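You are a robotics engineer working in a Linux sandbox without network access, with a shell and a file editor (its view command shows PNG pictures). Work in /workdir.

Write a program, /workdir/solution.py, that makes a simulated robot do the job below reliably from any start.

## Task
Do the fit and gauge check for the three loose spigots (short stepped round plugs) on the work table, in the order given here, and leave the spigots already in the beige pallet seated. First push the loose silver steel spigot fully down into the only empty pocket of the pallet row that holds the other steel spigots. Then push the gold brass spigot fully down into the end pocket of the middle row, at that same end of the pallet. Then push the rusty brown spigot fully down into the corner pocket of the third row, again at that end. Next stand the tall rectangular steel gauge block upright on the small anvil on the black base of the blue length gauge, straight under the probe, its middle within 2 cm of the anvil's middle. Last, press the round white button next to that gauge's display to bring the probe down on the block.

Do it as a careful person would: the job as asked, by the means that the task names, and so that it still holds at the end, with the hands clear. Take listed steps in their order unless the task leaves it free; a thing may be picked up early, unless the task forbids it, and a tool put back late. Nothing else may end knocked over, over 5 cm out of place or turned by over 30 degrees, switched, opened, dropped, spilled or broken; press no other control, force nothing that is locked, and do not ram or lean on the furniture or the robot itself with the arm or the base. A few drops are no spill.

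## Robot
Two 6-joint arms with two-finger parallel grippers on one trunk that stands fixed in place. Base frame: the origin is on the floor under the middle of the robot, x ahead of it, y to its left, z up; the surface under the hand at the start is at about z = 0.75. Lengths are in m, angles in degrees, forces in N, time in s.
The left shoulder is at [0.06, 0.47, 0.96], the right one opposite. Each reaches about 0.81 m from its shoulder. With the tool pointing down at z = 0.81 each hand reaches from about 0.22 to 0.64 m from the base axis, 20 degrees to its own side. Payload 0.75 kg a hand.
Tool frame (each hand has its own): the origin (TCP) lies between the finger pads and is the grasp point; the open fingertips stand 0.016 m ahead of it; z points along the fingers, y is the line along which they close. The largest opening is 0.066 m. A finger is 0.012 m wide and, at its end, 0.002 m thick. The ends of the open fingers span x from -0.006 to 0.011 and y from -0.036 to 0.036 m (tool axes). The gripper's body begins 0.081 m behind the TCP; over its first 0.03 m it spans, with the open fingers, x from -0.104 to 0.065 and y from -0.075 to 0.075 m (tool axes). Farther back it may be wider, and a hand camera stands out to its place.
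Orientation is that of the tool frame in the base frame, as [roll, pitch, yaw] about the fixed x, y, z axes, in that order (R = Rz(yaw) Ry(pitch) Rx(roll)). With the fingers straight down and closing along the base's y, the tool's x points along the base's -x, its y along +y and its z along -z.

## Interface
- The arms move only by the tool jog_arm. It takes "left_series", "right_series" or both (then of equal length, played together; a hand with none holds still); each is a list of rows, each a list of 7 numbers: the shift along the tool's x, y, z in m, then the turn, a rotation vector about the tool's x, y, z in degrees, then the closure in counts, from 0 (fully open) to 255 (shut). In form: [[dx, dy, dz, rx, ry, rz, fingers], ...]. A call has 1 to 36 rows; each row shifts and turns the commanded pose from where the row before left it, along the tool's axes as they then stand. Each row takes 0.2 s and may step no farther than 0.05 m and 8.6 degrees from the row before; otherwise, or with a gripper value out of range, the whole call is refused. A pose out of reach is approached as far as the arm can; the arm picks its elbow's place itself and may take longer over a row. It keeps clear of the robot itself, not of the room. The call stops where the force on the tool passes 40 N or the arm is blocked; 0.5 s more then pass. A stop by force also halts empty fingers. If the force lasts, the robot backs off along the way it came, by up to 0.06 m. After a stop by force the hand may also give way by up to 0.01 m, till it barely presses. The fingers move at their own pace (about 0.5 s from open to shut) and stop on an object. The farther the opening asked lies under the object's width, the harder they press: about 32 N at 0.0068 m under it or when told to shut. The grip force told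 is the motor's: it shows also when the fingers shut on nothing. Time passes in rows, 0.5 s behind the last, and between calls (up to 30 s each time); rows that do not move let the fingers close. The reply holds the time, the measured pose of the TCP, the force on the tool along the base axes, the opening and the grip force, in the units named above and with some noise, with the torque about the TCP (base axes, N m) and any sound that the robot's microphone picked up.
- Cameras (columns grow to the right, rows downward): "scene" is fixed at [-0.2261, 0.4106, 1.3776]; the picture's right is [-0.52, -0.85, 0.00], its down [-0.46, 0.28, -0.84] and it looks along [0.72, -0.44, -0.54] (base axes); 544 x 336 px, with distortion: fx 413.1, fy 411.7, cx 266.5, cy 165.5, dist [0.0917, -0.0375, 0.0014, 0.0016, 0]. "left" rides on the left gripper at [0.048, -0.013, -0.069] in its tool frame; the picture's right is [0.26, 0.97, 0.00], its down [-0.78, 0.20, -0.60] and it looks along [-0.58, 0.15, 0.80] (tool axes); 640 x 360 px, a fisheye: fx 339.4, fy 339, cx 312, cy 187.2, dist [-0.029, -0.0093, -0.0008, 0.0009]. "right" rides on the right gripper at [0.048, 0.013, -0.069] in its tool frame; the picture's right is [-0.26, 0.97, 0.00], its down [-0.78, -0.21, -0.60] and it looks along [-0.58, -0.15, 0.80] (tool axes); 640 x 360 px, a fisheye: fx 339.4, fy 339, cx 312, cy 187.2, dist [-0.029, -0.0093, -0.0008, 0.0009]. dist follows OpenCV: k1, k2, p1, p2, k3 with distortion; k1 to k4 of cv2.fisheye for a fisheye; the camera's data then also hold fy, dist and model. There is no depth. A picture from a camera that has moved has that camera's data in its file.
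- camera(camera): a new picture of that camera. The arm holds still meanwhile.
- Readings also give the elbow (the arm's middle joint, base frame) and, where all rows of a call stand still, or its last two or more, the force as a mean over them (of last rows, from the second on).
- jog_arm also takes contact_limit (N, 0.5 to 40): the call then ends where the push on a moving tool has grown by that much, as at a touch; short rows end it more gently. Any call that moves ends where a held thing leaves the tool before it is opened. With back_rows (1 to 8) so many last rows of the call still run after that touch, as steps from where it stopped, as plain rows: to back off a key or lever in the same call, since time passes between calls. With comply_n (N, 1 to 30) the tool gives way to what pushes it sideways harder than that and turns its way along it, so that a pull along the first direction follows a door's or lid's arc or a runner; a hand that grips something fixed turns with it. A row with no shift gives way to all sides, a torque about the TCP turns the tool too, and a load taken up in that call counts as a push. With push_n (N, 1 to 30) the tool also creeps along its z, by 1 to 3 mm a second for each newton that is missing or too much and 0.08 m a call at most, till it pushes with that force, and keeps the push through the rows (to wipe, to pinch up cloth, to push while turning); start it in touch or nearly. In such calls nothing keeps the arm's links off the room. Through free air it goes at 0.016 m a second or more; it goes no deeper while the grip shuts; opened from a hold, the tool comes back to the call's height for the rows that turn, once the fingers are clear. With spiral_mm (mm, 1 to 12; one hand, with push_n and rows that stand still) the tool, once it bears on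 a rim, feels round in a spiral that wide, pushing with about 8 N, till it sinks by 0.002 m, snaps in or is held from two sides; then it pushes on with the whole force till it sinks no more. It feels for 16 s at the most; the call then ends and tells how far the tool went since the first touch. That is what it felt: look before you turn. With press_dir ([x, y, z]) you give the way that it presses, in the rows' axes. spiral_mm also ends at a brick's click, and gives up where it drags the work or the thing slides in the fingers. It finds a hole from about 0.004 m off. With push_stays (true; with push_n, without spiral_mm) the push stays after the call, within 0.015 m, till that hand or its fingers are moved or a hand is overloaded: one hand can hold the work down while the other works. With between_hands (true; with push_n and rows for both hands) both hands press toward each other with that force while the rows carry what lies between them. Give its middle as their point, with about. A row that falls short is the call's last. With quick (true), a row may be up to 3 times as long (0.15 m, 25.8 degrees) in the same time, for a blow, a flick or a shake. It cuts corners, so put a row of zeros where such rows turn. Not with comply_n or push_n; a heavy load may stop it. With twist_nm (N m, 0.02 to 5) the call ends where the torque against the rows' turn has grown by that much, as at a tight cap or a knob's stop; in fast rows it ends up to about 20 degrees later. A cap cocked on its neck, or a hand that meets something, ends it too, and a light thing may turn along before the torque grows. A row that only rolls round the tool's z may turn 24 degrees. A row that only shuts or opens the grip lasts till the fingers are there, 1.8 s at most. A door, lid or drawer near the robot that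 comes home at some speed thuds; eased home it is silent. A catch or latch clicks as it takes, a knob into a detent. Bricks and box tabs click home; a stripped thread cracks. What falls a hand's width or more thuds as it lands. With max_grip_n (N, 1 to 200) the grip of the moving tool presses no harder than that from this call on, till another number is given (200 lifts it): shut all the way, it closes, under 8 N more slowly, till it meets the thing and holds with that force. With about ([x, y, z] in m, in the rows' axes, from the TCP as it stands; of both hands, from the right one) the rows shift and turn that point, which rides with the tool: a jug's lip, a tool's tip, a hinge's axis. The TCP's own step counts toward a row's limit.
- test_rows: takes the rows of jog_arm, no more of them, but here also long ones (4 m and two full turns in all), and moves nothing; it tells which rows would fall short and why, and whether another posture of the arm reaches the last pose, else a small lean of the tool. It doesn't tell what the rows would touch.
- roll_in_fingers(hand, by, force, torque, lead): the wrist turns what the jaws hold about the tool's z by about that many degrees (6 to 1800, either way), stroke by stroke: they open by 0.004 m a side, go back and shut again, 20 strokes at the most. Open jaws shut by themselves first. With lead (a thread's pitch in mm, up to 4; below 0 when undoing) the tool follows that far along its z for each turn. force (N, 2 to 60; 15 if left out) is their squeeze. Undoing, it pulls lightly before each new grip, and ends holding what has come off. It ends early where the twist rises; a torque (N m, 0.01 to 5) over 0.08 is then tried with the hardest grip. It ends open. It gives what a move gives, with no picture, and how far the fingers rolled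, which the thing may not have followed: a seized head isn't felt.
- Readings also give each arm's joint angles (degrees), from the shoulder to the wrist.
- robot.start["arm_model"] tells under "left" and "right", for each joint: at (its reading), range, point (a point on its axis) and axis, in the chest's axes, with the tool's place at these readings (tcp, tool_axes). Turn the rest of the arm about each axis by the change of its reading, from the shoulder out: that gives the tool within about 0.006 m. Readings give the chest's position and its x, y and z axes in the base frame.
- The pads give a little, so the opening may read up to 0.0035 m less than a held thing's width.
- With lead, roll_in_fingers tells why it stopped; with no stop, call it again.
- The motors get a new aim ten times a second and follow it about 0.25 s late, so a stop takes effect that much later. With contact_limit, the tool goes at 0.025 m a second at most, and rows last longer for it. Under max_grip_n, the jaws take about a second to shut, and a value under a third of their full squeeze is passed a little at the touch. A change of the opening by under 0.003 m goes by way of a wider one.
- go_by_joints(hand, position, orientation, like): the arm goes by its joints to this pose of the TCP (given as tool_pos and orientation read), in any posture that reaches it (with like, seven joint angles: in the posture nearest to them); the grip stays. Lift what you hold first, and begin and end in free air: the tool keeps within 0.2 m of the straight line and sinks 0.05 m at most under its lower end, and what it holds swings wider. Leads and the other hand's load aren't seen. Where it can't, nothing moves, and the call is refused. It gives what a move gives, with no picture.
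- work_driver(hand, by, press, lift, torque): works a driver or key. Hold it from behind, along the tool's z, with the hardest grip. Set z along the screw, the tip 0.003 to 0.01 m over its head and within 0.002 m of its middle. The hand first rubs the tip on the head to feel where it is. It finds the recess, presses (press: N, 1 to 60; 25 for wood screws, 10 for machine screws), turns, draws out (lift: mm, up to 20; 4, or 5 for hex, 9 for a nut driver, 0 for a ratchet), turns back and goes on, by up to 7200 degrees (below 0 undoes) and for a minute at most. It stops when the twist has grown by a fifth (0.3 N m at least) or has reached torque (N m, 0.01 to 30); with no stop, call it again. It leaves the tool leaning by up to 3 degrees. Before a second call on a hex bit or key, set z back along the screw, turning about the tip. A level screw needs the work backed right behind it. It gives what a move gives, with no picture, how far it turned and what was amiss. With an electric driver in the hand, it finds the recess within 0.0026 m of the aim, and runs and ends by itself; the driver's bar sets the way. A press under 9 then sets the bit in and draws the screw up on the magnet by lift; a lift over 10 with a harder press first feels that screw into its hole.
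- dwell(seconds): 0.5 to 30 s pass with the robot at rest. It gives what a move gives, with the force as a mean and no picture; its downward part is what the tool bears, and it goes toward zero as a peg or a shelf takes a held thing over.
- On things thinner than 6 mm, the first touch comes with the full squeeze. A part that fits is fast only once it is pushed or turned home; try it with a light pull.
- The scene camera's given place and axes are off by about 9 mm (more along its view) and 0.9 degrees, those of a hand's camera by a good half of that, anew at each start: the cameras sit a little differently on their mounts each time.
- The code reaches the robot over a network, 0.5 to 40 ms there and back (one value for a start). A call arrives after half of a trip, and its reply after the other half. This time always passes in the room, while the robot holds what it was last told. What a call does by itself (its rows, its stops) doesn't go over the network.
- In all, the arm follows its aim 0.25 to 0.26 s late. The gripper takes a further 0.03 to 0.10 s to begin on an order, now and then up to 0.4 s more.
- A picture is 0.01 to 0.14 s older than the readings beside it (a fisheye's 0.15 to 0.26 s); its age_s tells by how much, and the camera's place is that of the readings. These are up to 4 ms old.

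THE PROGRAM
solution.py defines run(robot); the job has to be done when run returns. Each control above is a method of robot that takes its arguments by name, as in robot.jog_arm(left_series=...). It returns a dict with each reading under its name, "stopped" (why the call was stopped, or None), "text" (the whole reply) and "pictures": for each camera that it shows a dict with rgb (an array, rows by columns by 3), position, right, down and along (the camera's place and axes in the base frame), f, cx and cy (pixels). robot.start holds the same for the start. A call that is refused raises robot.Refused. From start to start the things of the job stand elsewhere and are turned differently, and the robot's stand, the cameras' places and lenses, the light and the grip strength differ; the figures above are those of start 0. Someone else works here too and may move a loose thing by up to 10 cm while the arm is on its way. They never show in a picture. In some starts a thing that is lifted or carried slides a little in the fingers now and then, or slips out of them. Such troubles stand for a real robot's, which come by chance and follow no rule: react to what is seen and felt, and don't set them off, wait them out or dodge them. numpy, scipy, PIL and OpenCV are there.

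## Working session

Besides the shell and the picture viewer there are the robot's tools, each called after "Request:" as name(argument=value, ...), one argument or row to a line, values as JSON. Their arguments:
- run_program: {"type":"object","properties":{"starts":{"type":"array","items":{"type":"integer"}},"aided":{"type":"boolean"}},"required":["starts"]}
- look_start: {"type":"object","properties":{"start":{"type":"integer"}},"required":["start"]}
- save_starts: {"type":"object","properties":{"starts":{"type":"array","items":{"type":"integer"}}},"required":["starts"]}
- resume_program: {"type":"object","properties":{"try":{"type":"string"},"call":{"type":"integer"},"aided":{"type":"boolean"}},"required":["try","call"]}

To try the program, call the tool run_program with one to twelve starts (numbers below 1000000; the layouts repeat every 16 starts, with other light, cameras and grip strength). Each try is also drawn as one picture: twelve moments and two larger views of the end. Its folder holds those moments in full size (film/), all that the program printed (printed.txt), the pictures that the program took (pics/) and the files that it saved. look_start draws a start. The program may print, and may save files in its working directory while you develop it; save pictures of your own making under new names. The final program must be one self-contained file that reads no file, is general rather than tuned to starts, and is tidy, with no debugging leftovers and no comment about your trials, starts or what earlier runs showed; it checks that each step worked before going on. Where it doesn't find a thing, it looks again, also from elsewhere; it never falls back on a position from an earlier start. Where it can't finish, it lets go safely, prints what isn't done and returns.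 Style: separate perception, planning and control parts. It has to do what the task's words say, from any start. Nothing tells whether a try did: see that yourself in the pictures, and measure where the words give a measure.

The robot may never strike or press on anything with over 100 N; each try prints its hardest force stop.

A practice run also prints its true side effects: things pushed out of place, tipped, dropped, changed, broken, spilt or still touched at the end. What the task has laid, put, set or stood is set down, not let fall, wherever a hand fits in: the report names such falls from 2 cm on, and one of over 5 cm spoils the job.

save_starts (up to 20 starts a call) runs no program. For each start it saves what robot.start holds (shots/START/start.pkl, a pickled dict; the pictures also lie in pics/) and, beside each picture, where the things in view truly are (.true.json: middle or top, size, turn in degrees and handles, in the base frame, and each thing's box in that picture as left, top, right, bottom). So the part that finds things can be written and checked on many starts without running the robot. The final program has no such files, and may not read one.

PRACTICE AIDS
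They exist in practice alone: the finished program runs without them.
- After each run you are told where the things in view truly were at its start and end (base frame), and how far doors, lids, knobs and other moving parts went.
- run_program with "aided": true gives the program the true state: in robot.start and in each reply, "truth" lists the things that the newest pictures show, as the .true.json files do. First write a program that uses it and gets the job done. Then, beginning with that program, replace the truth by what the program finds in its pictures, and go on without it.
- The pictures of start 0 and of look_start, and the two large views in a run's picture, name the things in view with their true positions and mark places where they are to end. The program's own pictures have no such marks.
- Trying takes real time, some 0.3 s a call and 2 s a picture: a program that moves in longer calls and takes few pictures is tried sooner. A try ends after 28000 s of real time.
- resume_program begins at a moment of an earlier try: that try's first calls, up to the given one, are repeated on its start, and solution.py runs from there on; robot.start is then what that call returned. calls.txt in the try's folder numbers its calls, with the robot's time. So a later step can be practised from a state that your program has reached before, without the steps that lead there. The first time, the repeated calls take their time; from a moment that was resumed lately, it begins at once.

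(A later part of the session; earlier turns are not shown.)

```bash
cd /workdir && cat src/d_planning.py
```

```text
# ======================================================================================
# Planning
# ======================================================================================

JOINT_RANGE = np.array([(-150, 150), (-95, 66), (38, 170), (-150, 150), (12, 118), (-168, 168)]) * DEG
LIFT = 0.03

# A goal is a pose in a fixture's frame, its depth under the rim of a pocket if it lies in one,
# and the height over it at which a part is carried in.
Goal = namedtuple("Goal", "fixture pose depth lift keep_yaw")
Grasp = namedtuple("Grasp", "cost name hand part pick place goal")


def gripper_points(gap):
    """Points on the gripper in the tool frame; the last 12 mm of the fingers are left out."""
    fingers = [finger_point(gap, *corner) for corner in
               itertools.product((-1, 1), (-1, 0, 1), (0, 1), (0.012, 0.02, 0.028, 0.036))]
    knuckles = [box_points((-0.025, gap / 2 + 0.005, -0.065), (0.028, gap / 2 + 0.035, -0.025)) * (1, side, 1)
                for side in (-1, 1)]
    rail = box_points((-0.033, -0.075, -0.095), (0.033, 0.075, -0.065))
    camera = box_points((0.04, -0.025, -0.105), (0.065, 0.025, -0.072), 0.01)
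    bracket = [(x, y, z) for y in (-0.03, -0.01, 0.01, 0.03) for x, z in
               ((-0.05, -0.083), (-0.068, -0.083), (-0.086, -0.083), (-0.104, -0.083), (-0.115, -0.105),
                (-0.1, -0.125), (-0.08, -0.14), (-0.06, -0.14))]
    return np.vstack([fingers, *knuckles, rail, camera, bracket])


def width_of(name):
    return BLOCK_SIZE[0] if name == BLOCK else 2 * BOSS_RADIUS


def weight_of(name):
    return 4.0 if name == BLOCK else 1.9


def open_gap(name):
    return width_of(name) + 0.02


class Room:
    """Everything that one hand has to keep clear of, as upright boxes with rounded corners."""

    def __init__(self, world, hand, without=None):
        self.hand, self.boxes, self.fragile = hand, [], []
        self.add(Pose(), (-2, -2, 0), (2, 2, TABLE_Z))
        self.add(Pose(), (-0.25, -0.63, 0), (0.18, 0.63, 0.835))
        for other in HANDS:
            self.add(Pose(SHOULDERS[other]), (-0.08, -0.08, -0.2), (0.08, 0.08, 0.05), 0.08)
            if other != hand:
                self.add(Pose(SHOULDERS[other]), (-0.2, -0.08, 0.1), (0.32, 0.08, 0.5))
        if "pallet" in world.found:
            self.add(world.place("pallet"), (*-PALLET_HALF, 0), (*PALLET_HALF, PALLET_TOP))
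            for pocket in sorted(world.filled):
                self.add_part(SPIGOTS[0], world.pocket(*pocket))
        if "gauge" in world.found:
            self.add_gauge(world.place("gauge"))
        for name, pose in world.parts.items():
            if name != without:
                self.add_part(name, pose)
        self.centres, self.turns, self.halves, self.rounding = map(np.array, zip(*self.boxes))

    def add(self, frame, low, high, rounding=0.0):
        low, high = np.array(low), np.array(high)
        self.boxes.append((frame((low + high) / 2), frame.R, (high - low) / 2, rounding))

    def add_part(self, name, pose):
        if name == BLOCK:
            self.add(pose, BLOCK_SIZE * (-0.5, -0.5, 0), BLOCK_SIZE * (0.5, 0.5, 1))
        else:
            self.add(pose, (-0.016, -0.016, 0), (0.016, 0.016, SPIGOT_HEIGHT), 0.016)
        self.fragile.append(pose.p)

    def add_gauge(self, gauge):
        for low, high in (((-0.06, -0.065, 0), (0.13, 0.065, ANVIL_TOP)),       # base
                          ((-0.125, -0.06, 0), (-0.06, 0.06, PANEL_TOP)),       # display panel
                          (BUTTON - (0.011, 0.011, 0.02), BUTTON + (0.011, 0.011, 0)),
                          ((-0.004, -0.004, 0.145), (0.004, 0.004, 0.19)),      # probe
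                          ((-0.025, -0.022, 0.185), (0.025, 0.022, 0.35)),      # head
                          ((0.025, -0.03, 0.21), (0.12, 0.03, 0.38)),           # the head's arm
                          ((0.075, -0.02, 0), (0.115, 0.02, 0.38)),             # column
                          ((-0.125, -0.47, 0), (0.07, -0.125, 0.06)),           # control box
                          ((-0.1, -0.47, 0), (0.07, -0.145, 0.1)),              # its controls
                          ((-0.12, 0.07, 0), (0.0, 0.24, 0.035)),               # fixture plate
                          ((0.07, -0.8, 0), (0.4, -0.3, 0.4))):                 # press
            self.add(gauge, low, high)
        self.fragile.append(gauge(BUTTON))

    def distances(self, points):
        """Each point's distance from the nearest box, below zero inside one."""
        q = np.abs((points[None] - self.centres[:, None]) @ self.turns) - self.halves[:, None]
        rounding = self.rounding[:, None]
        x, y = q[..., 0] + rounding, q[..., 1] + rounding
        level = np.hypot(np.maximum(x, 0), np.maximum(y, 0)) + np.minimum(np.maximum(x, y), 0) - rounding
        return (np.hypot(np.maximum(level, 0), np.maximum(q[..., 2], 0))
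                + np.minimum(np.maximum(level, q[..., 2]), 0)).min(0)

    def clearance(self, tool, body):
        """The least distance to the room from the forearm, the wrist and the body's points."""
        wrist = tool(-WRIST_TO_TOOL * UP)
        links = np.vstack([np.linspace(tool(-0.13 * UP), wrist, 4),
                           np.linspace(wrist, elbow_at(self.hand, backward(self.hand, tool)), 10)[1:8]])
        distances = self.distances(np.vstack([links, tool(body)]))
        return min(distances[:len(links)].min() - 0.04, distances[len(links):].min())


def posture_cost(hand, tool):
    """How awkward a pose is for the arm: near its limits, stretched out or with a straight wrist."""
    joints = backward(hand, tool)
    slack = np.minimum(joints - JOINT_RANGE[:, 0], JOINT_RANGE[:, 1] - joints)
    if slack.min() < 0:
        return np.inf
    return ((np.maximum(1 - slack / (18 * DEG), 0) ** 2).sum() + max(3 - joints[2] / (22 * DEG), 0) ** 2
            + 0.1 * joints[3] ** 2 + 0.03 * joints[5] ** 2)


def pose_cost(room, tool, body, least=0.004, ample=0.02):
    cost = posture_cost(room.hand, tool)
    if cost == np.inf:
        return cost
    clearance = room.clearance(tool, body)
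    return np.inf if clearance < least else cost + 3 * max(1 - clearance / ample, 0) ** 2


def bearing(hand, point):
    return np.arctan2(point[1] - SHOULDERS[hand][1], point[0] - SHOULDERS[hand][0])


def aimed(azimuth, tilt, spin):
    """Tool axes with the fingers tilted from straight down toward an azimuth, spun about themselves."""
    return turn_z(azimuth) @ turn_y(np.pi - tilt) @ turn_z(spin)


def aligned(tool, grip, goal):
    """The pose turned least from `tool` in which a part held at `grip` has the foot and axis of a goal pose."""
    return placed(aligning((tool * grip).R[:, 2], goal.R[:, 2]) @ tool.R, grip.p, goal.p)


def over_top(name):
    """How far over their grip the fingers just clear a part's top."""
    return part_height(name) + 0.008 - grip_height(name)


def hover(name, tool):
    """Over a grasp and drawn back along the fingers: from there the hand's camera sees the part."""
    return tool.shifted(over_top(name) * UP - 0.05 * tool.R[:, 2])


def nearer_hand(point):
    return min(HANDS, key=lambda hand: apart(point, SHOULDERS[hand]))


def parked(hand):
    return Pose(SHOULDERS[hand] + (0.2, 0, 0.13), aimed(0, 0, 0))


def straight(start, end, stride=0.01, turn_stride=4 * DEG):
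    turn = turn_vector(start.R.T @ end.R)
    count = int(max(np.linalg.norm(end.p - start.p) / stride, np.linalg.norm(turn) / turn_stride)) + 1
    return [Pose(start.p + t * (end.p - start.p), start.R @ turn_by(t * turn))
            for t in np.linspace(0, 1, count + 1)[1:]]


def swing(hand, start, end):
    """The poses on the way when all joints turn evenly."""
    a, b = backward(hand, start), backward(hand, end)
    count = int(np.linalg.norm((b - a) * (0.55, 0.55, 0.45, 0.25, 0.25, 0.22)) / 0.028) + 1
    return [forward(hand, joints) for joints in np.linspace(a, b, count + 1)[1:]]


def plan_route(room, start, end, body):
    """Legs through free air from one pose to another, or None."""
    hand = room.hand
    wanted = min(0.025, room.clearance(start, body) - 0.003, room.clearance(end, body) - 0.003)

    def withdrawn(tool, up, back):
        return tool.shifted(up * UP - back * turn_z(bearing(hand, tool.p))[:, 0])

    options = [[]]
    for up, back in ((0.05, 0), (0.03, 0.05), (0.1, 0), (0.08, 0.08), (0.16, 0.05), (0.1, 0.16)):
        a, b = withdrawn(start, up, back), withdrawn(end, up, back)
        options += [[b], [a], [a, b]]
    options += [[*stops[:1], parked(hand), *stops[1:]] for stops in options[::3]]
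    for stops in options:
        if all(posture_cost(hand, stop) < np.inf for stop in stops):
            legs = [swing(hand, a, b) for a, b in zip([start] + stops, stops + [end])]
            if all(room.clearance(tool, body) >= wanted for leg in legs for tool in leg):
                return legs
    return None


def plan_withdrawal(room, tool, body):
    """A short shift that frees the hand from among the things: up, back along the fingers, or level."""
    back = -tool.R[:, 2]
    shifts = [0.05 * unit(way) for way in (UP, back, back * (1, 1, 0.4))]
    return max(shifts, key=lambda shift: sum(
        min(room.clearance(tool.shifted(t * shift), body), 0.02) - (posture_cost(room.hand, tool.shifted(t * shift)) > 3)
        for t in (0.25, 0.5, 0.75, 1)))


def plan_viewpoint(room, camera, target, distance, spin, body):
    """A pose from which the hand's camera (a pose in the tool frame) sees the target from above,
    with the hand spun by about `spin`; or None."""
    sight = camera.R @ unit(np.array([0.0, -0.2, 1.0]))
    options = []
    for offset, tilt, roll, far in itertools.product((-30, 0, 30), (0, 12, 24, 36, 48), range(-150, 151, 30),
                                                     (1, 1.25, 1.6)):
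        turn = aimed(bearing(room.hand, target) + offset * DEG, tilt * DEG, roll * DEG)
        tool = placed(turn, camera.p + far * distance * sight, target)
        steepness = -(turn @ sight)[2]
        cost = (posture_cost(room.hand, tool) + 4 * (1 - steepness) + 2 * (far - 1)
                + wrapped((roll - offset) * DEG - spin) ** 2)
        if steepness > 0.5 and cost < np.inf:
            options.append((cost, tool))
    options.sort(key=lambda option: option[0])
    return next((tool for _, tool in options if room.clearance(tool, body) > 0.035), None)


def calibration_views(world, hand):
    """Targets, distances and spins of the views that show an arm's errors."""
    pallet, handy = world.place("pallet"), SHOULDERS[hand] * (1, 0.6, 0) + (0.33, 0, 0)
    middle = np.clip(pallet.local(handy)[1], -0.1, 0.1)
    views = ((-0.04, middle / 2, 0.3, 0), (-0.06, 0.07, 0.24, -60), (-0.03, middle, 0.25, 60), (-0.07, -0.05, 0.24, 0))
    return ([(pallet((u, v, PALLET_TOP)), distance, spin * DEG) for u, v, distance, spin in views]
            + [(world.place("gauge")(BUTTON), 0.22, 0.0)])


def overview_poses(hand):
    """High poses near the robot from which a hand's camera sweeps its half of the table."""
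    inward = -np.sign(SHOULDERS[hand][1])
    return [Pose(SHOULDERS[hand] + turn_z(inward * azimuth * DEG) @ (reach, 0, 0.06),
                 aimed(inward * azimuth * DEG, tilt * DEG, 0))
            for azimuth, reach, tilt in ((0, 0.33, 15), (0, 0.42, 40), (25, 0.45, 40), (45, 0.45, 15), (45, 0.52, 40))]


def search_views(near):
    """Targets and spins for finding a loose part: the place near which it should be, then outward."""
    grid = [np.array([x, y, TABLE_Z]) for x in (0.32, 0.47) for y in np.arange(-0.72, 0.73, 0.16)]
    return ([(near, spin * DEG) for spin in (0, 60, -60)]
            + [(point, 0.0) for point in sorted(grid, key=lambda point: apart(point, near))])


def plan_placing(room, tool, grip, goal, body):
    """A pose near `tool` in which a part held at `grip` has its foot at a goal pose, and is as
    straight as the arm's reach and the room allow."""
    turn = turn_vector(aligned(tool, grip, goal).R @ tool.R.T)
    tools = [placed(turn_by(share * turn) @ tool.R, grip.p, goal.p) for share in np.linspace(1, 0, 6)]
    costs = [posture_cost(room.hand, tool) + 500 * max(0.004 - room.clearance(tool, body), 0) for tool in tools]
    return next(tool for tool, cost in zip(tools, costs) if cost <= min(costs) + 1)


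def plan_carry(room, start, end, body, grip, least):
    """Legs that carry a part, held at `grip`, low and upright from one raised pose to another, if
    possible not over other things; or None if no way is clear by `least`."""
    if (start * grip).lies:
        return plan_route(room, start, end, body)
    hand, foot, a, b = room.hand, grip.p, start(grip.p), end(grip.p)
    twist = (end * aligned(start, grip, Pose(a)).inverse()).yaw
    wanted = np.clip(min(room.clearance(start, body), room.clearance(end, body)) - 0.002, least, 0.012)
    across = np.cross(UP, unit((b - a) * (1, 1, 0)))
    options = []
    for share, side, lift in itertools.product((0.25, 0.5, 0.75), (0, -0.04, 0.04, -0.08, 0.08, -0.13, 0.13),
                                               (0, 0.012, 0.025, 0.05)):
        middle = a + share * (b - a) + side * across
        corners = [np.r_[p[:2], max(a[2], b[2]) + lift] for p in (a, middle, b)]
        track = np.vstack([np.linspace(*corners[:2], 12), np.linspace(*corners[1:], 12)])
        passing = min(np.hypot(*(track - point)[:, :2].T).min() for point in room.fragile)
        cost = (apart(a, middle) + apart(middle, b) + 8 * lift + 10 * max(0.045 - passing, 0)
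                + 0.01 * abs(share - 0.5))
        options.append((cost, share, corners))
    options.sort(key=lambda option: option[0])
    best, best_clearance = None, least
    for _, share, corners in options[:60]:
        stops = [start] + [placed(turn_z((t - 1) * twist) @ end.R, foot, corner)
                           for t, corner in zip((0, share, 1), corners)] + [end]
        legs = [straight(p, q, 0.015) for p, q in zip(stops, stops[1:]) if np.abs(p.step_to(q)).max() > 0.001]
        tools = [tool for leg in legs for tool in leg] or [end]
        joints = np.array([backward(hand, tool) for tool in [start] + tools])
        excess = np.maximum(joints - JOINT_RANGE[:, 1], JOINT_RANGE[:, 0] - joints).clip(0)
        if (excess < excess[0] + 3 * DEG).all() and np.abs(np.diff(joints, axis=0)).max() < 25 * DEG:
            clearance = min(room.clearance(tool, body) for tool in tools)
            if clearance >= wanted:
                return legs
            if clearance > best_clearance + 0.001:
                best, best_clearance = legs, clearance
    return best


def pocket_goal(row, column):
    return Goal("pallet", Pose((POCKET_ROWS[row], POCKET_COLUMNS[column], POCKET_FLOOR)),
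                POCKET_DEPTH, POCKET_DEPTH + 0.012, False)


def anvil_goal():
    """A little short of the anvil's middle, which keeps the hand's camera off the probe."""
    return Goal("gauge", Pose((-0.004, 0, ANVIL_TOP)), 0.0, 0.01, False)


def table_goal(world, pose, keep_yaw):
    return Goal("pallet", world.place("pallet").inverse() * pose, 0.0, LIFT, keep_yaw)


def plan_grasp(world, name, pose, goal, busy_hand=None, any_yaw=False):
    """The best way for either hand to take a part from its pose to the goal in one go, or None.
    With any_yaw, the part counts as turned however the hand would like it."""
    body, end = gripper_points(open_gap(name)), world.at(goal)
    rooms = {hand: Room(world, hand, name) for hand in HANDS}
    tilts = (0, 10, 20, 28, 35, 42, 46, 50, 54) if name == BLOCK else (0, 10, 18, 25, 32, 38, 44)
    if pose.lies:
        tilts = range(50, 161, 10) if end.lies else range(40, 62, 2)
    held_at = (FLANGE_HEIGHT / 2 if pose.upside_down else grip_height(name)) * UP
    faces = np.arange(4) * np.pi / 2
    fan = np.array([0, -12, 12, -20, 20, -30, 30, -45, 45, -60, 60, -80, 80]) * DEG
    grasps = []
    for hand, tilt, spin in itertools.product(HANDS, np.array(tilts) * DEG, (0, np.pi)):
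        def options(at, square, raised):
            lean = aligning(UP, at.R[:, 2])
            azimuths = Pose(R=lean.T @ at.R).yaw + faces if square else bearing(hand, at.p) + fan
            if at.upside_down:
                lean, azimuths = at.R, np.arange(18) * np.pi / 9
            elif at.lies:
                azimuths = [np.arctan2(at.R[1, 2], at.R[0, 2])]
            tools = [placed(lean @ aimed(azimuth, tilt, spin), PAD, at(held_at)) for azimuth in azimuths]
            costs = [pose_cost(rooms[hand], tool, body) for tool in tools]
            costs = [cost + 0.5 * pose_cost(rooms[hand], raised(tool), body) if cost < np.inf else cost
                     for cost, tool in zip(costs, tools)]
            return sorted((entry for entry in zip(costs, azimuths, tools) if entry[0] < np.inf),
                          key=lambda entry: entry[0])[:5]

        places = options(end, goal.keep_yaw, lambda tool: tool.shifted(goal.lift * UP))
        picks = places and options(pose, name == BLOCK and not any_yaw, lambda tool: hover(name, tool))
        for pick, place in itertools.product(picks, places):
            cost = (pick[0] + place[0] + 2 * (tilt - end.lean) ** 2 + 0.2 * wrapped(place[1] - pick[1]) ** 2
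                    + 0.5 * (busy_hand not in (None, hand)))
            part = Pose.standing(*pose.p[:2], pick[1], pose.p[2]) if any_yaw else pose
            grasps.append(Grasp(cost, name, hand, part, pick[2], place[2], goal))
    for grasp in sorted(grasps, key=lambda grasp: grasp.cost)[:12]:
        grip = grasp.pick.inverse() * grasp.part
        load = np.vstack([gripper_points(width_of(name)), grip(part_points(name))])
        if plan_carry(rooms[grasp.hand], grasp.pick.shifted(LIFT * UP), grasp.place.shifted(goal.lift * UP),
                      load, grip, 0.004):
            return grasp
    return None


def relay_middle(world, pose, goal):
    """The middle of the patch of table on which a part may be stood on its way to a goal."""
    return np.array([0.4, pose.p[1] + np.clip(world.at(goal).p[1] - pose.p[1], -0.06, 0.06), TABLE_Z])


def relay_spots(world, name):
    """Spots on the table around a part, its own included, that lie well clear of the known things."""
    here, room = middle_of(name, world.parts[name]), Room(world, HANDS[0], name)
    grid = [here[:2]] + [(x, here[1] + y) for x in np.arange(0.3, 0.53, 0.055) for y in np.arange(-3, 4) * 0.06]
    ring = circle_edge(0.012 * UP, 0.032, 12)[:, :3]
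    spots = [np.array([x, y, TABLE_Z]) for x, y in grid]
    return [spot for spot in spots if world.is_open(spot) and room.distances(spot + ring).min() > 0.011]


def plan_relay(world, name, goal, spots, busy_hand, most):
    """A grasp that stands a part on one of these free spots of the table, from where a second
    grasp that costs less than `most` takes it on to the goal; or None."""
    pose, relays = world.parts[name], []
    for spot in spots:
        second = plan_grasp(world, name, Pose(spot), goal, any_yaw=True)
        if second and second.cost < most:
            first = plan_grasp(world, name, pose, table_goal(world, second.part, name == BLOCK), busy_hand)
            if first:
                relays.append((second.cost + 0.5 * first.cost + apart(spot, pose.p), first))
    return min(relays, key=lambda relay: relay[0])[1] if relays else None


def plan_righting(world, name, spots, busy_hand):
    """A grasp that stands a fallen part up on one of these free spots of the table, or else lays it
    down there turned so that the next grasp can; or None."""
    def standing_up(pose, spot):
        return plan_grasp(world, name, pose, table_goal(world, Pose(spot), False), busy_hand)

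    pose = world.parts[name]
    spots = sorted(spots, key=lambda spot: abs(apart(spot, SHOULDERS[nearer_hand(spot)]) - 0.42)
                   + 0.5 * apart(spot, pose.p))
    options = [(grasp.cost, grasp) for grasp in (standing_up(pose, spot) for spot in spots[:10]) if grasp]
    for spot in spots:
        if options:
            break
        for yaw in np.arange(12) * np.pi / 6:
            turned = resting(name, turn_z(yaw) @ (turn_y(LYING_LEAN) if pose.upside_down else pose.R), spot)
            second = standing_up(turned, spot)
            first = second and plan_grasp(world, name, pose, table_goal(world, turned, True), busy_hand)
            if first:
                options.append((second.cost + 0.5 * first.cost, first))
    return min(options, key=lambda option: option[0])[1] if options else None


def plan_clearing(world, name, spots, busy_hand):
    """A grasp that moves a loose part that stands close by another to one of these spots, or None."""
    here = world.parts[name].p
    for other, pose in world.parts.items():
        if other not in (name, *world.home) and apart(pose.p, here) < 0.08:
            for spot in sorted(spots, key=lambda spot: apart(spot, pose.p)):
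                grasp = apart(spot, here) > 0.1 and plan_grasp(
                    world, other, pose, table_goal(world, Pose(spot), False), busy_hand)
                if grasp:
                    return grasp
    return None


def plan_press(world, busy_hand):
    """The hand and the pose with which shut fingers best touch the gauge's button, or None."""
    gauge, body, options = world.place("gauge"), gripper_points(0), []
    for hand in HANDS:
        room = Room(world, hand)
        for offset, tilt, spin in itertools.product(range(-60, 61, 15), (0, 10, 20, 30, 40), (0, np.pi)):
            turn = aimed(bearing(hand, gauge(BUTTON)) + offset * DEG, tilt * DEG, spin)
            tool = placed(turn, FINGERTIP, gauge(BUTTON))
            cost = (pose_cost(room, tool.shifted(0.015 * UP), body, 0.012, 0.025)
                    + pose_cost(room, tool.shifted(0.05 * UP), body, 0.012, 0.03)
                    + (tilt * DEG) ** 2 + 0.5 * (hand != busy_hand))
            probe_way = np.hypot(*(tool(body) - gauge.p)[:, :2].T).min()
            if cost < np.inf and probe_way > 0.02:
                options.append((cost, hand, tool))
    return min(options, key=lambda option: option[0])[1:] if options else None
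```

```bash
cd /workdir && cat src/c_estimation.py; cat dev/debug.py; cat dev/t4.py
```

```text
# ======================================================================================
# Estimation
# ======================================================================================

Shot = namedtuple("Shot", "camera joints view")
WORK_AREA = ((0.15, -0.85), (0.95, 0.85))
PARTS_AREA = ((0.2, -0.7), (0.65, 0.7))
FIXTURES = {"pallet": (pallet_outline, locate_pallet), "gauge": (gauge_outline, locate_gauge)}
POCKETS = list(itertools.product(range(len(POCKET_ROWS)), range(len(POCKET_COLUMNS))))
ARM_DOUBT = np.r_[np.array([1, 1, 1, 3, 3, 3]) * DEG, 0.002, 0.002, 0.003]
ARM_DRIFT = np.r_[np.array([0.03, 0.03, 0.03, 0.08, 0.08, 0.08]) * DEG, 0.0002, 0.0002, 0.0002]
HAND_CAMERA_DOUBT = np.r_[0.004, 0.004, 0.006, [0.5 * DEG] * 3]
SCENE_CAMERA_DOUBT = np.r_[0.008, 0.008, 0.015, [1.0 * DEG] * 3]
PLACE_DOUBT = np.array([0.05, 0.05, 0.2])


class World:
    """Where things are. One Kalman filter holds the places of the pallet and the gauge together
    with the errors of each arm (six joints and its foot) and of each camera's mount."""

    def __init__(self, start):
        doubts = {"left arm": ARM_DOUBT, "right arm": ARM_DOUBT, "left": HAND_CAMERA_DOUBT,
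                  "right": HAND_CAMERA_DOUBT, "scene": SCENE_CAMERA_DOUBT,
                  "pallet": PLACE_DOUBT, "gauge": PLACE_DOUBT}
        ends = np.cumsum([len(doubt) for doubt in doubts.values()])
        self.slot = {key: np.arange(end - len(doubts[key]), end) for key, end in zip(doubts, ends)}
        self.state = np.zeros(ends[-1])
        self.cov = np.diag(np.concatenate(list(doubts.values())) ** 2)
        self.mounts = {camera: View(picture).pose for camera, picture in start["pictures"].items()}
        for hand in HANDS:
            self.mounts[hand] = tool_reading(start, hand).inverse() * self.mounts[hand]
        self.found = set()
        self.parts = {}
        self.confirmed = set()
        self.disturbed = set()
        self.home = set()
        self.lost = {}
        self.evidence = {}
        self.filled = set()

    def tool(self, hand, joints, state=None):
        """The tool's true pose at these joint readings."""
        error = (self.state if state is None else state)[self.slot[hand + " arm"]]
        return forward(hand, joints + error[:6]).shifted(error[6:])

    def readings_for(self, hand, tool):
        error = self.state[self.slot[hand + " arm"]]
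        return backward(hand, tool.shifted(-error[6:])) - error[:6]

    def readings_with_point_at(self, hand, joints, point, goal):
        """Changes the first three of these readings so that a point of the tool lies at a goal."""
        joints = joints.copy()
        for _ in range(3):
            slopes = point_slopes(hand, joints + self.state[self.slot[hand + " arm"]][:6], point)[:, :3]
            joints[:3] += np.linalg.solve(slopes, goal - self.tool(hand, joints)(point))
        return joints

    def place(self, thing, state=None):
        return Pose.standing(*(self.state if state is None else state)[self.slot[thing]])

    def at(self, goal):
        return self.place(goal.fixture) * goal.pose

    def pocket(self, row, column):
        return self.place("pallet") * Pose((POCKET_ROWS[row], POCKET_COLUMNS[column], POCKET_FLOOR))

    def camera(self, shot, state):
        mount = self.mounts[shot.camera].stepped(state[self.slot[shot.camera]])
        return mount if shot.joints is None else self.tool(shot.camera, shot.joints, state) * mount

    def expected(self, shot, thing, state):
        """A thing's pose in the camera's frame, and how that changes with the state."""
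        def relative(x):
            pose = self.tool(shot.camera, shot.joints, x) if thing == "fingers" else self.place(thing, x)
            return self.camera(shot, x).inverse() * pose

        pose = relative(state)
        return pose, np.array([pose.step_to(relative(state + d)) for d in 1e-6 * np.eye(len(state))]).T / 1e-6

    def learn(self, shot, thing, fit):
        seen, state = shot.view.pose.inverse() * fit.pose, self.state
        noise = 4 * fit.cov + (spread(0.0003, 0.0003, 0.006, 0.006) if thing == "fingers" else 0)
        for _ in range(3):
            pose, slope = self.expected(shot, thing, state)
            gain = self.cov @ slope.T @ np.linalg.inv(slope @ self.cov @ slope.T + noise)
            state = self.state + gain @ (pose.step_to(seen) + slope @ (state - self.state))
        keep = np.eye(len(state)) - gain @ slope
        self.state, self.cov = state, keep @ self.cov @ keep.T + gain @ noise @ gain.T
        shot.view.pose = self.camera(shot, state)

    def shot(self, camera, picture, joints=None):
        """Wraps a new picture and gives it its camera's true pose as far as that is known."""
        if camera in HANDS:
            slot = self.slot[camera + " arm"]
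            self.cov[slot, slot] += ARM_DRIFT ** 2
        shot = Shot(camera, joints, View(picture))
        shot.view.pose = self.camera(shot, self.state)
        return shot

    def put(self, shot, thing, fit):
        """Takes up a fixture at a new place."""
        slot = self.slot[thing]
        self.state[slot] = fit.pose.p[0], fit.pose.p[1], fit.pose.yaw
        self.cov[slot, :] = self.cov[:, slot] = 0
        self.cov[slot, slot] = PLACE_DOUBT ** 2
        self.found.add(thing)
        self.learn(shot, thing, fit)

    def discover(self, shot):
        """Searches a whole picture for the fixtures that haven't been found yet."""
        for thing, (_, locate) in FIXTURES.items():
            if thing not in self.found:
                fit = locate(shot.view, WORK_AREA, np.arange(-100, 101, 4) * DEG)
                if fit and fit.seen > 0.4:
                    self.put(shot, thing, fit)

    def track(self, shot):
        """Fits the known fixtures in a picture and learns from them. Returns those that it saw."""
        seen = []
        for thing, (outline, locate) in FIXTURES.items():
            view, place = shot.view, self.place(thing)
            share = agreement(view, outline, place)[1]
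            if thing not in self.found or share < (0.04 if thing == "pallet" else 0.5):
                continue
            _, slope = self.expected(shot, thing, self.state)
            doubt = slope @ self.cov @ slope.T
            fit, moved = None, False
            if np.trace(doubt[3:, 3:]) < (1.5 * DEG) ** 2:
                fit = best_of([fit_outline(view, outline, place, 25 * doubt, (10, 6, 4, 3, 2, 2))],
                              0.7 if view.fisheye else 0.55)
            if fit is None and share > 0.25:
                fit = locate(view, around(place.p, 0.12), place.yaw + np.arange(-16, 17, 4) * DEG)
                step = place.step_to(fit.pose) if fit else np.zeros(6)
                moved = step @ np.linalg.solve(doubt + spread(0.002, 0.002, 0.01, 0.01), step) > 40
            if fit and (not moved or fit.seen > 0.4):
                (self.put if moved else self.learn)(shot, thing, fit)
                seen.append(thing)
        return seen

    def is_open(self, point):
        """Whether a point lies on the open table, off the pallet and before the gauge's row."""
        return bool((np.abs(self.place("pallet").local(point)[:2]) > PALLET_HALF + 0.012).any()
                    and self.place("gauge").local(point)[0] < -0.135 and point[0] > 0.19)

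    def is_vacant(self, point):
        """Whether no known part stands at a point."""
        taken = [middle_of(*part) for part in self.parts.items()] + [self.pocket(*pocket).p for pocket in self.filled]
        return all(apart(point, other) > 0.027 for other in taken)

    def has_fallen(self, name):
        """Whether a part is known to rest otherwise than upright on the table."""
        return name in self.parts and (self.parts[name].lean > DEG or self.parts[name].p[2] > TABLE_Z + 0.008)

    def note_parts(self, view, area, held=None):
        """Updates the parts that stand on the table from a view. Returns the fits of those it shows."""
        names = [name for name in SPIGOTS + (BLOCK,) if name not in (held, *self.home) and not self.has_fallen(name)]
        fits = {name: fit for name, fit in locate_parts(view, area, self.is_open).items() if name in names}
        for name in names:
            pose = self.parts.get(name)
            if name in fits:
                if view.fisheye or not pose or apart(fits[name].pose.p, pose.p) > 0.02:
                    self.parts[name] = Pose.standing(*fits[name].pose.p[:2], fits[name].pose.yaw)
                if view.fisheye:
                    self.confirmed.add(name)
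            elif pose and view.fisheye and (pose.p[:2] > area[0]).all() and (pose.p[:2] < area[1]).all():
                fit = refit(view, name, pose)
                if fit.seen > 0.95 and fit.score < 0.35:
                    self.forget(name)
        return fits

    def note_fallen(self, views, name, near):
        """Searches around a point for a part that was dropped: it may lie or lean, also on a fixture."""
        grid = [np.array([near[0] + x, near[1] + y, TABLE_Z]) for x in np.arange(-3, 4) * 0.04
                for y in np.arange(-3, 4) * 0.04 if np.hypot(x, y) < 0.13]
        on_table = [[self.is_open(spot + corner) for corner in box_points((-0.02, -0.02, 0), (0.02, 0.02, 0), 1)]
                    for spot in grid]
        spots = ([spot for spot, corners in zip(grid, on_table) if any(corners)]
                 + [spot + 0.025 * UP for spot, corners in zip(grid, on_table) if not all(corners)])
        standing = self.parts.pop(name, None)
        fit = locate_fallen(views, name, spots, self.is_vacant)
        if fit:
            self.parts[name] = fit.pose if fit.pose.lean > 7 * DEG else Pose(fit.pose.p, turn_z(fit.pose.yaw))
            self.confirmed.add(name)
        elif standing:
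            self.parts[name] = standing
            if len(views) < 3:
                self.confirmed.discard(name)

    def confirm(self, view, name, goal):
        """Whether the view shows a part at the goal at which it was put."""
        place = self.at(goal)
        fit = refit(view, name, Pose(place.p, self.parts[name].R))
        if (fit.score < 0.45 or fit.seen < 0.5 or abs(fit.pose.p[2] - place.p[2]) > 0.006
                or apart(fit.pose.p, place.p) > (0.007 if goal.depth else 0.012)):
            return False
        self.parts[name] = fit.pose if place.lies else Pose.standing(*fit.pose.p[:2], fit.pose.yaw, place.p[2])
        self.confirmed.add(name)
        return True

    def forget(self, name):
        if name in self.parts:
            self.lose(name, self.parts.pop(name).p)

    def lose(self, name, point):
        self.lost[name] = np.r_[point[:2], TABLE_Z]
        self.confirmed.discard(name)

    def likely_place(self, name):
        """Where a part is or last was, else among the other parts, else beside the pallet."""
        if name in self.parts or name in self.lost:
            return self.parts[name].p if name in self.parts else self.lost[name]
        sides = [self.place("pallet")((0, v, 0)) for v in (-0.32, 0.32)]
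        return np.mean([pose.p for pose in self.parts.values()] or [min(sides, key=lambda p: abs(p[1]))], 0)

    def note_pockets(self, view):
        """Gathers evidence on which pockets hold a spigot."""
        for pocket in POCKETS:
            evidence = pocket_evidence(view, self.pocket(*pocket))
            if evidence is not None:
                self.evidence.setdefault(pocket, []).append(evidence)

    def fullness(self, pocket):
        """Above zero if a pocket seems to hold a spigot, below zero if not, zero if it wasn't seen."""
        return float(np.clip(np.median(self.evidence.get(pocket, [0.5])) - 0.5, -0.3, 0.3))

    def steel_row(self):
        """The pockets of the outer row that holds the steel spigots, the emptiest one first."""
        rows = [[pocket for pocket in POCKETS if pocket[0] == row] for row in (0, len(POCKET_ROWS) - 1)]
        return sorted(max(rows, key=lambda row: sum(max(self.fullness(pocket), 0) for pocket in row)),
                      key=self.fullness)


# ---- development hooks
import pickle as _pickle, time as _time, traceback as _tb
np.set_printoptions(precision=4, suppress=True, linewidth=220)
_run = run
import builtins as _b
_T = []
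def print(*a):
    t = ' '.join(str(x) for x in a); _T.append(t)
    if not t.startswith(' ') and t != 'SETBACK' or _J and type(_J[0].robot.robot).__name__ == 'Replay': _b.print(('[%d] ' % _J[0].robot.n if _J else '') + t)
_J = []
_init = Job.__init__
def _init2(self, robot):
    _J[:] = [self]; _init(self, robot)
Job.__init__ = _init2


class _Rec:
    def __init__(s, robot):
        s.robot, s.start, s.Refused, s.log, s.n, s.truth = robot, robot.start, robot.Refused, [], 0, None
    def __getattr__(s, k):
        f = getattr(s.robot, k)
        def call(**kw):
            r = f(**kw); s.n += 1
            q = dict(r)
            if q.get('pictures'): q['pictures'] = {c: {a: b for a, b in p.items() if a != 'rgb'} for c, p in q['pictures'].items()}
            s.log.append((k, kw, q))
            if k == 'camera': s.truth = r.get('truth'); print('  [%d %s]' % (s.n, kw['camera']))
            for key in r:
                if 'sound' in key or 'hear' in key: print('  [%d] sound' % s.n, key, r[key])
            return r
        return call


_drive = Arm.drive
def _drive2(self, targets, *a, **k):
    j0 = self.joints
    _drive(self, targets, *a, **k)
    print('    [%d] drive %s n=%d head %s err %s mm %s F %s' % (self.robot.n, self.hand[0], len(targets), self.heading.astype(int), np.round((targets[-1] - self.joints) / DEG, 2),
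          np.round((forward(self.hand, targets[-1]).p - forward(self.hand, self.joints).p) * 1e3, 1), self.reply[self.hand + '_ft_force']))
Arm.drive = _drive2


def _trace(owner, name, show):
    g = globals() if owner is None else None
    f = g[name] if g else getattr(owner, name)
    def w(*a, **k):
        r = f(*a, **k)
        try: print(' ', name, show(r, *a, **k))
        except Exception as e: print(' ', name, 'trace error', repr(e))
        return r
    if g: g[name] = w
    else: setattr(owner, name, w)

def _foot(j):
    if not j.held: return None
    p = j.arm.tool * j.held.grip
    return np.round((p.p - j.world.at(j.held.grasp.goal).p) * 1e3, 1), round(p.lean / DEG, 1)
_trace(None, 'fit_held', lambda r, v, n, t, g: ('%.2f %.2f' % (r.score, r.seen), np.round((t * g).step_to(r.pose) * [1e3, 1e3, 1e3, 57, 57, 57], 1)))
_trace(None, 'locate_fingers', lambda r, *a: r and round(r.score, 2))
_trace(None, 'shows_length', lambda r, *a: r)
_trace(Job, 'held_foot', lambda r, j: _foot(j))
_trace(Job, 'lower', lambda r, j, t: (r, _foot(j)))
_trace(Job, 'choose_pockets', lambda r, j: (j.pockets, {k: np.round(v, 2).tolist() for k, v in sorted(j.world.evidence.items()) if k[0] == 0 or max(v) > .45}))
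_trace(Job, 'choose_grasp', lambda r, j, n, g: (r.name, r.hand, round(float(r.cost), 2), r.goal is g))
_trace(Job, 'inspect', lambda r, j, v, g: np.round((r.p - g.part.p) * 1e3, 1))
def _conf(r, w, v, n, g):
    f = refit(v, n, Pose(w.at(g).p, w.parts[n].R))
    return r, '%.2f %.2f' % (f.score, f.seen), np.round((f.pose.p - w.at(g).p) * 1e3, 1)
_trace(World, 'confirm', _conf)
_trace(World, 'note_parts', lambda r, *a: {n[:5]: (round(f.score, 2), *np.round(f.pose.p[:2], 3).tolist()) for n, f in r.items()})
_trace(None, 'locate_fallen', lambda r, *a: r and ('%.2f %.2f' % (r.score, r.seen), r.pose.p, round(r.pose.lean / DEG), r.pose.R[:, 2]))
_trace(Arm, 'bear_down', lambda r, a, f: (f, a.reply[a.hand + '_ft_force'], a.tool(FINGERTIP)))
_recover = Job.recover
def _recover2(self):
    print('SETBACK'); self.picture(self.arm.hand); _recover(self)
Job.recover = _recover2


def run(robot):
    rec = _Rec(robot); t = _time.time()
    try:
        _run(rec)
    except Exception:
        print(_tb.format_exc())
    finally:
        print('calls', rec.n, 'cpu %.0f' % _time.process_time(), 'wall %.0f' % (_time.time() - t))
        if type(robot).__name__ != 'Replay':
            open('trace.txt', 'w').write('\n'.join(_T) + '\n')
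            _pickle.dump((dict(robot.start), rec.log), open('log.pkl', 'wb'))
from dv import *
def mkworld(s):
    st=start(s); T=truth(s); w=World(st)
    for k in('pallet','gauge'): w.state[w.slot[k]]=*T[k].p[:2],T[k].yaw; w.found.add(k)
    for n in SPIGOTS+(BLOCK,): w.parts[n]=T[n]
    for c in range(1,5): w.filled.add((0,c))
    return w,T
def desc(hand,tool,w,name):
    z=tool.R[:,2]; j=backward(hand,tool)/DEG; return 'tilt %2.0f j %s cl %.0f'%(np.arccos(-z[2])/DEG,np.round(j).astype(int).tolist(),Room(w,hand,name).clearance(tool,gripper_points(open_gap(name)))*1e3)
def gd(g,w,n): return '%s %.1f %s | %s'%(g.hand[0],g.cost,desc(g.hand,g.pick,w,n),desc(g.hand,g.place,w,n))
if __name__=='__main__':
  for s in range(16):
    w,T=mkworld(s); busy=None
    for i,n in enumerate(SPIGOTS+(BLOCK,)):
        goal=pocket_goal(i,0) if i<3 else anvil_goal()
        t=time.time(); g=plan_grasp(w,n,w.parts[n],goal,busy); lim=5 if n==BLOCK else 3
        if g is None or g.cost>lim or n==BLOCK: print(s,n[:5],g and gd(g,w,n),'%.1fs'%(time.time()-t))
        if g is None or g.cost>lim:
            p=w.parts[n].p
            spots=[q for q in (np.array([x,y,TABLE_Z]) for x in np.arange(.3,.53,.055) for y in p[1]+np.arange(-.18,.19,.06)) if w.is_open(q) and (np.abs(w.place('pallet').local(q)[:2])>PALLET_HALF+.04).any() and all(apart(q,o.p)>.06 for k,o in w.parts.items() if k!=n)]
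            t=time.time(); g=plan_relay(w,n,goal,spots,busy,g.cost-.7 if g else 99); print('   relay',len(spots),g and gd(g,w,n),'%.1fs'%(time.time()-t))
            if g:
                w.parts[n]=g.place*g.pick.inverse()*g.part; print('   at',w.parts[n].p.round(3),'from',p.round(3)); g=plan_grasp(w,n,w.parts[n],goal,g.hand); print('   then',g and gd(g,w,n))
        if g: busy=g.hand
        del w.parts[n]
        if i<3: w.filled.add((i,0))
```

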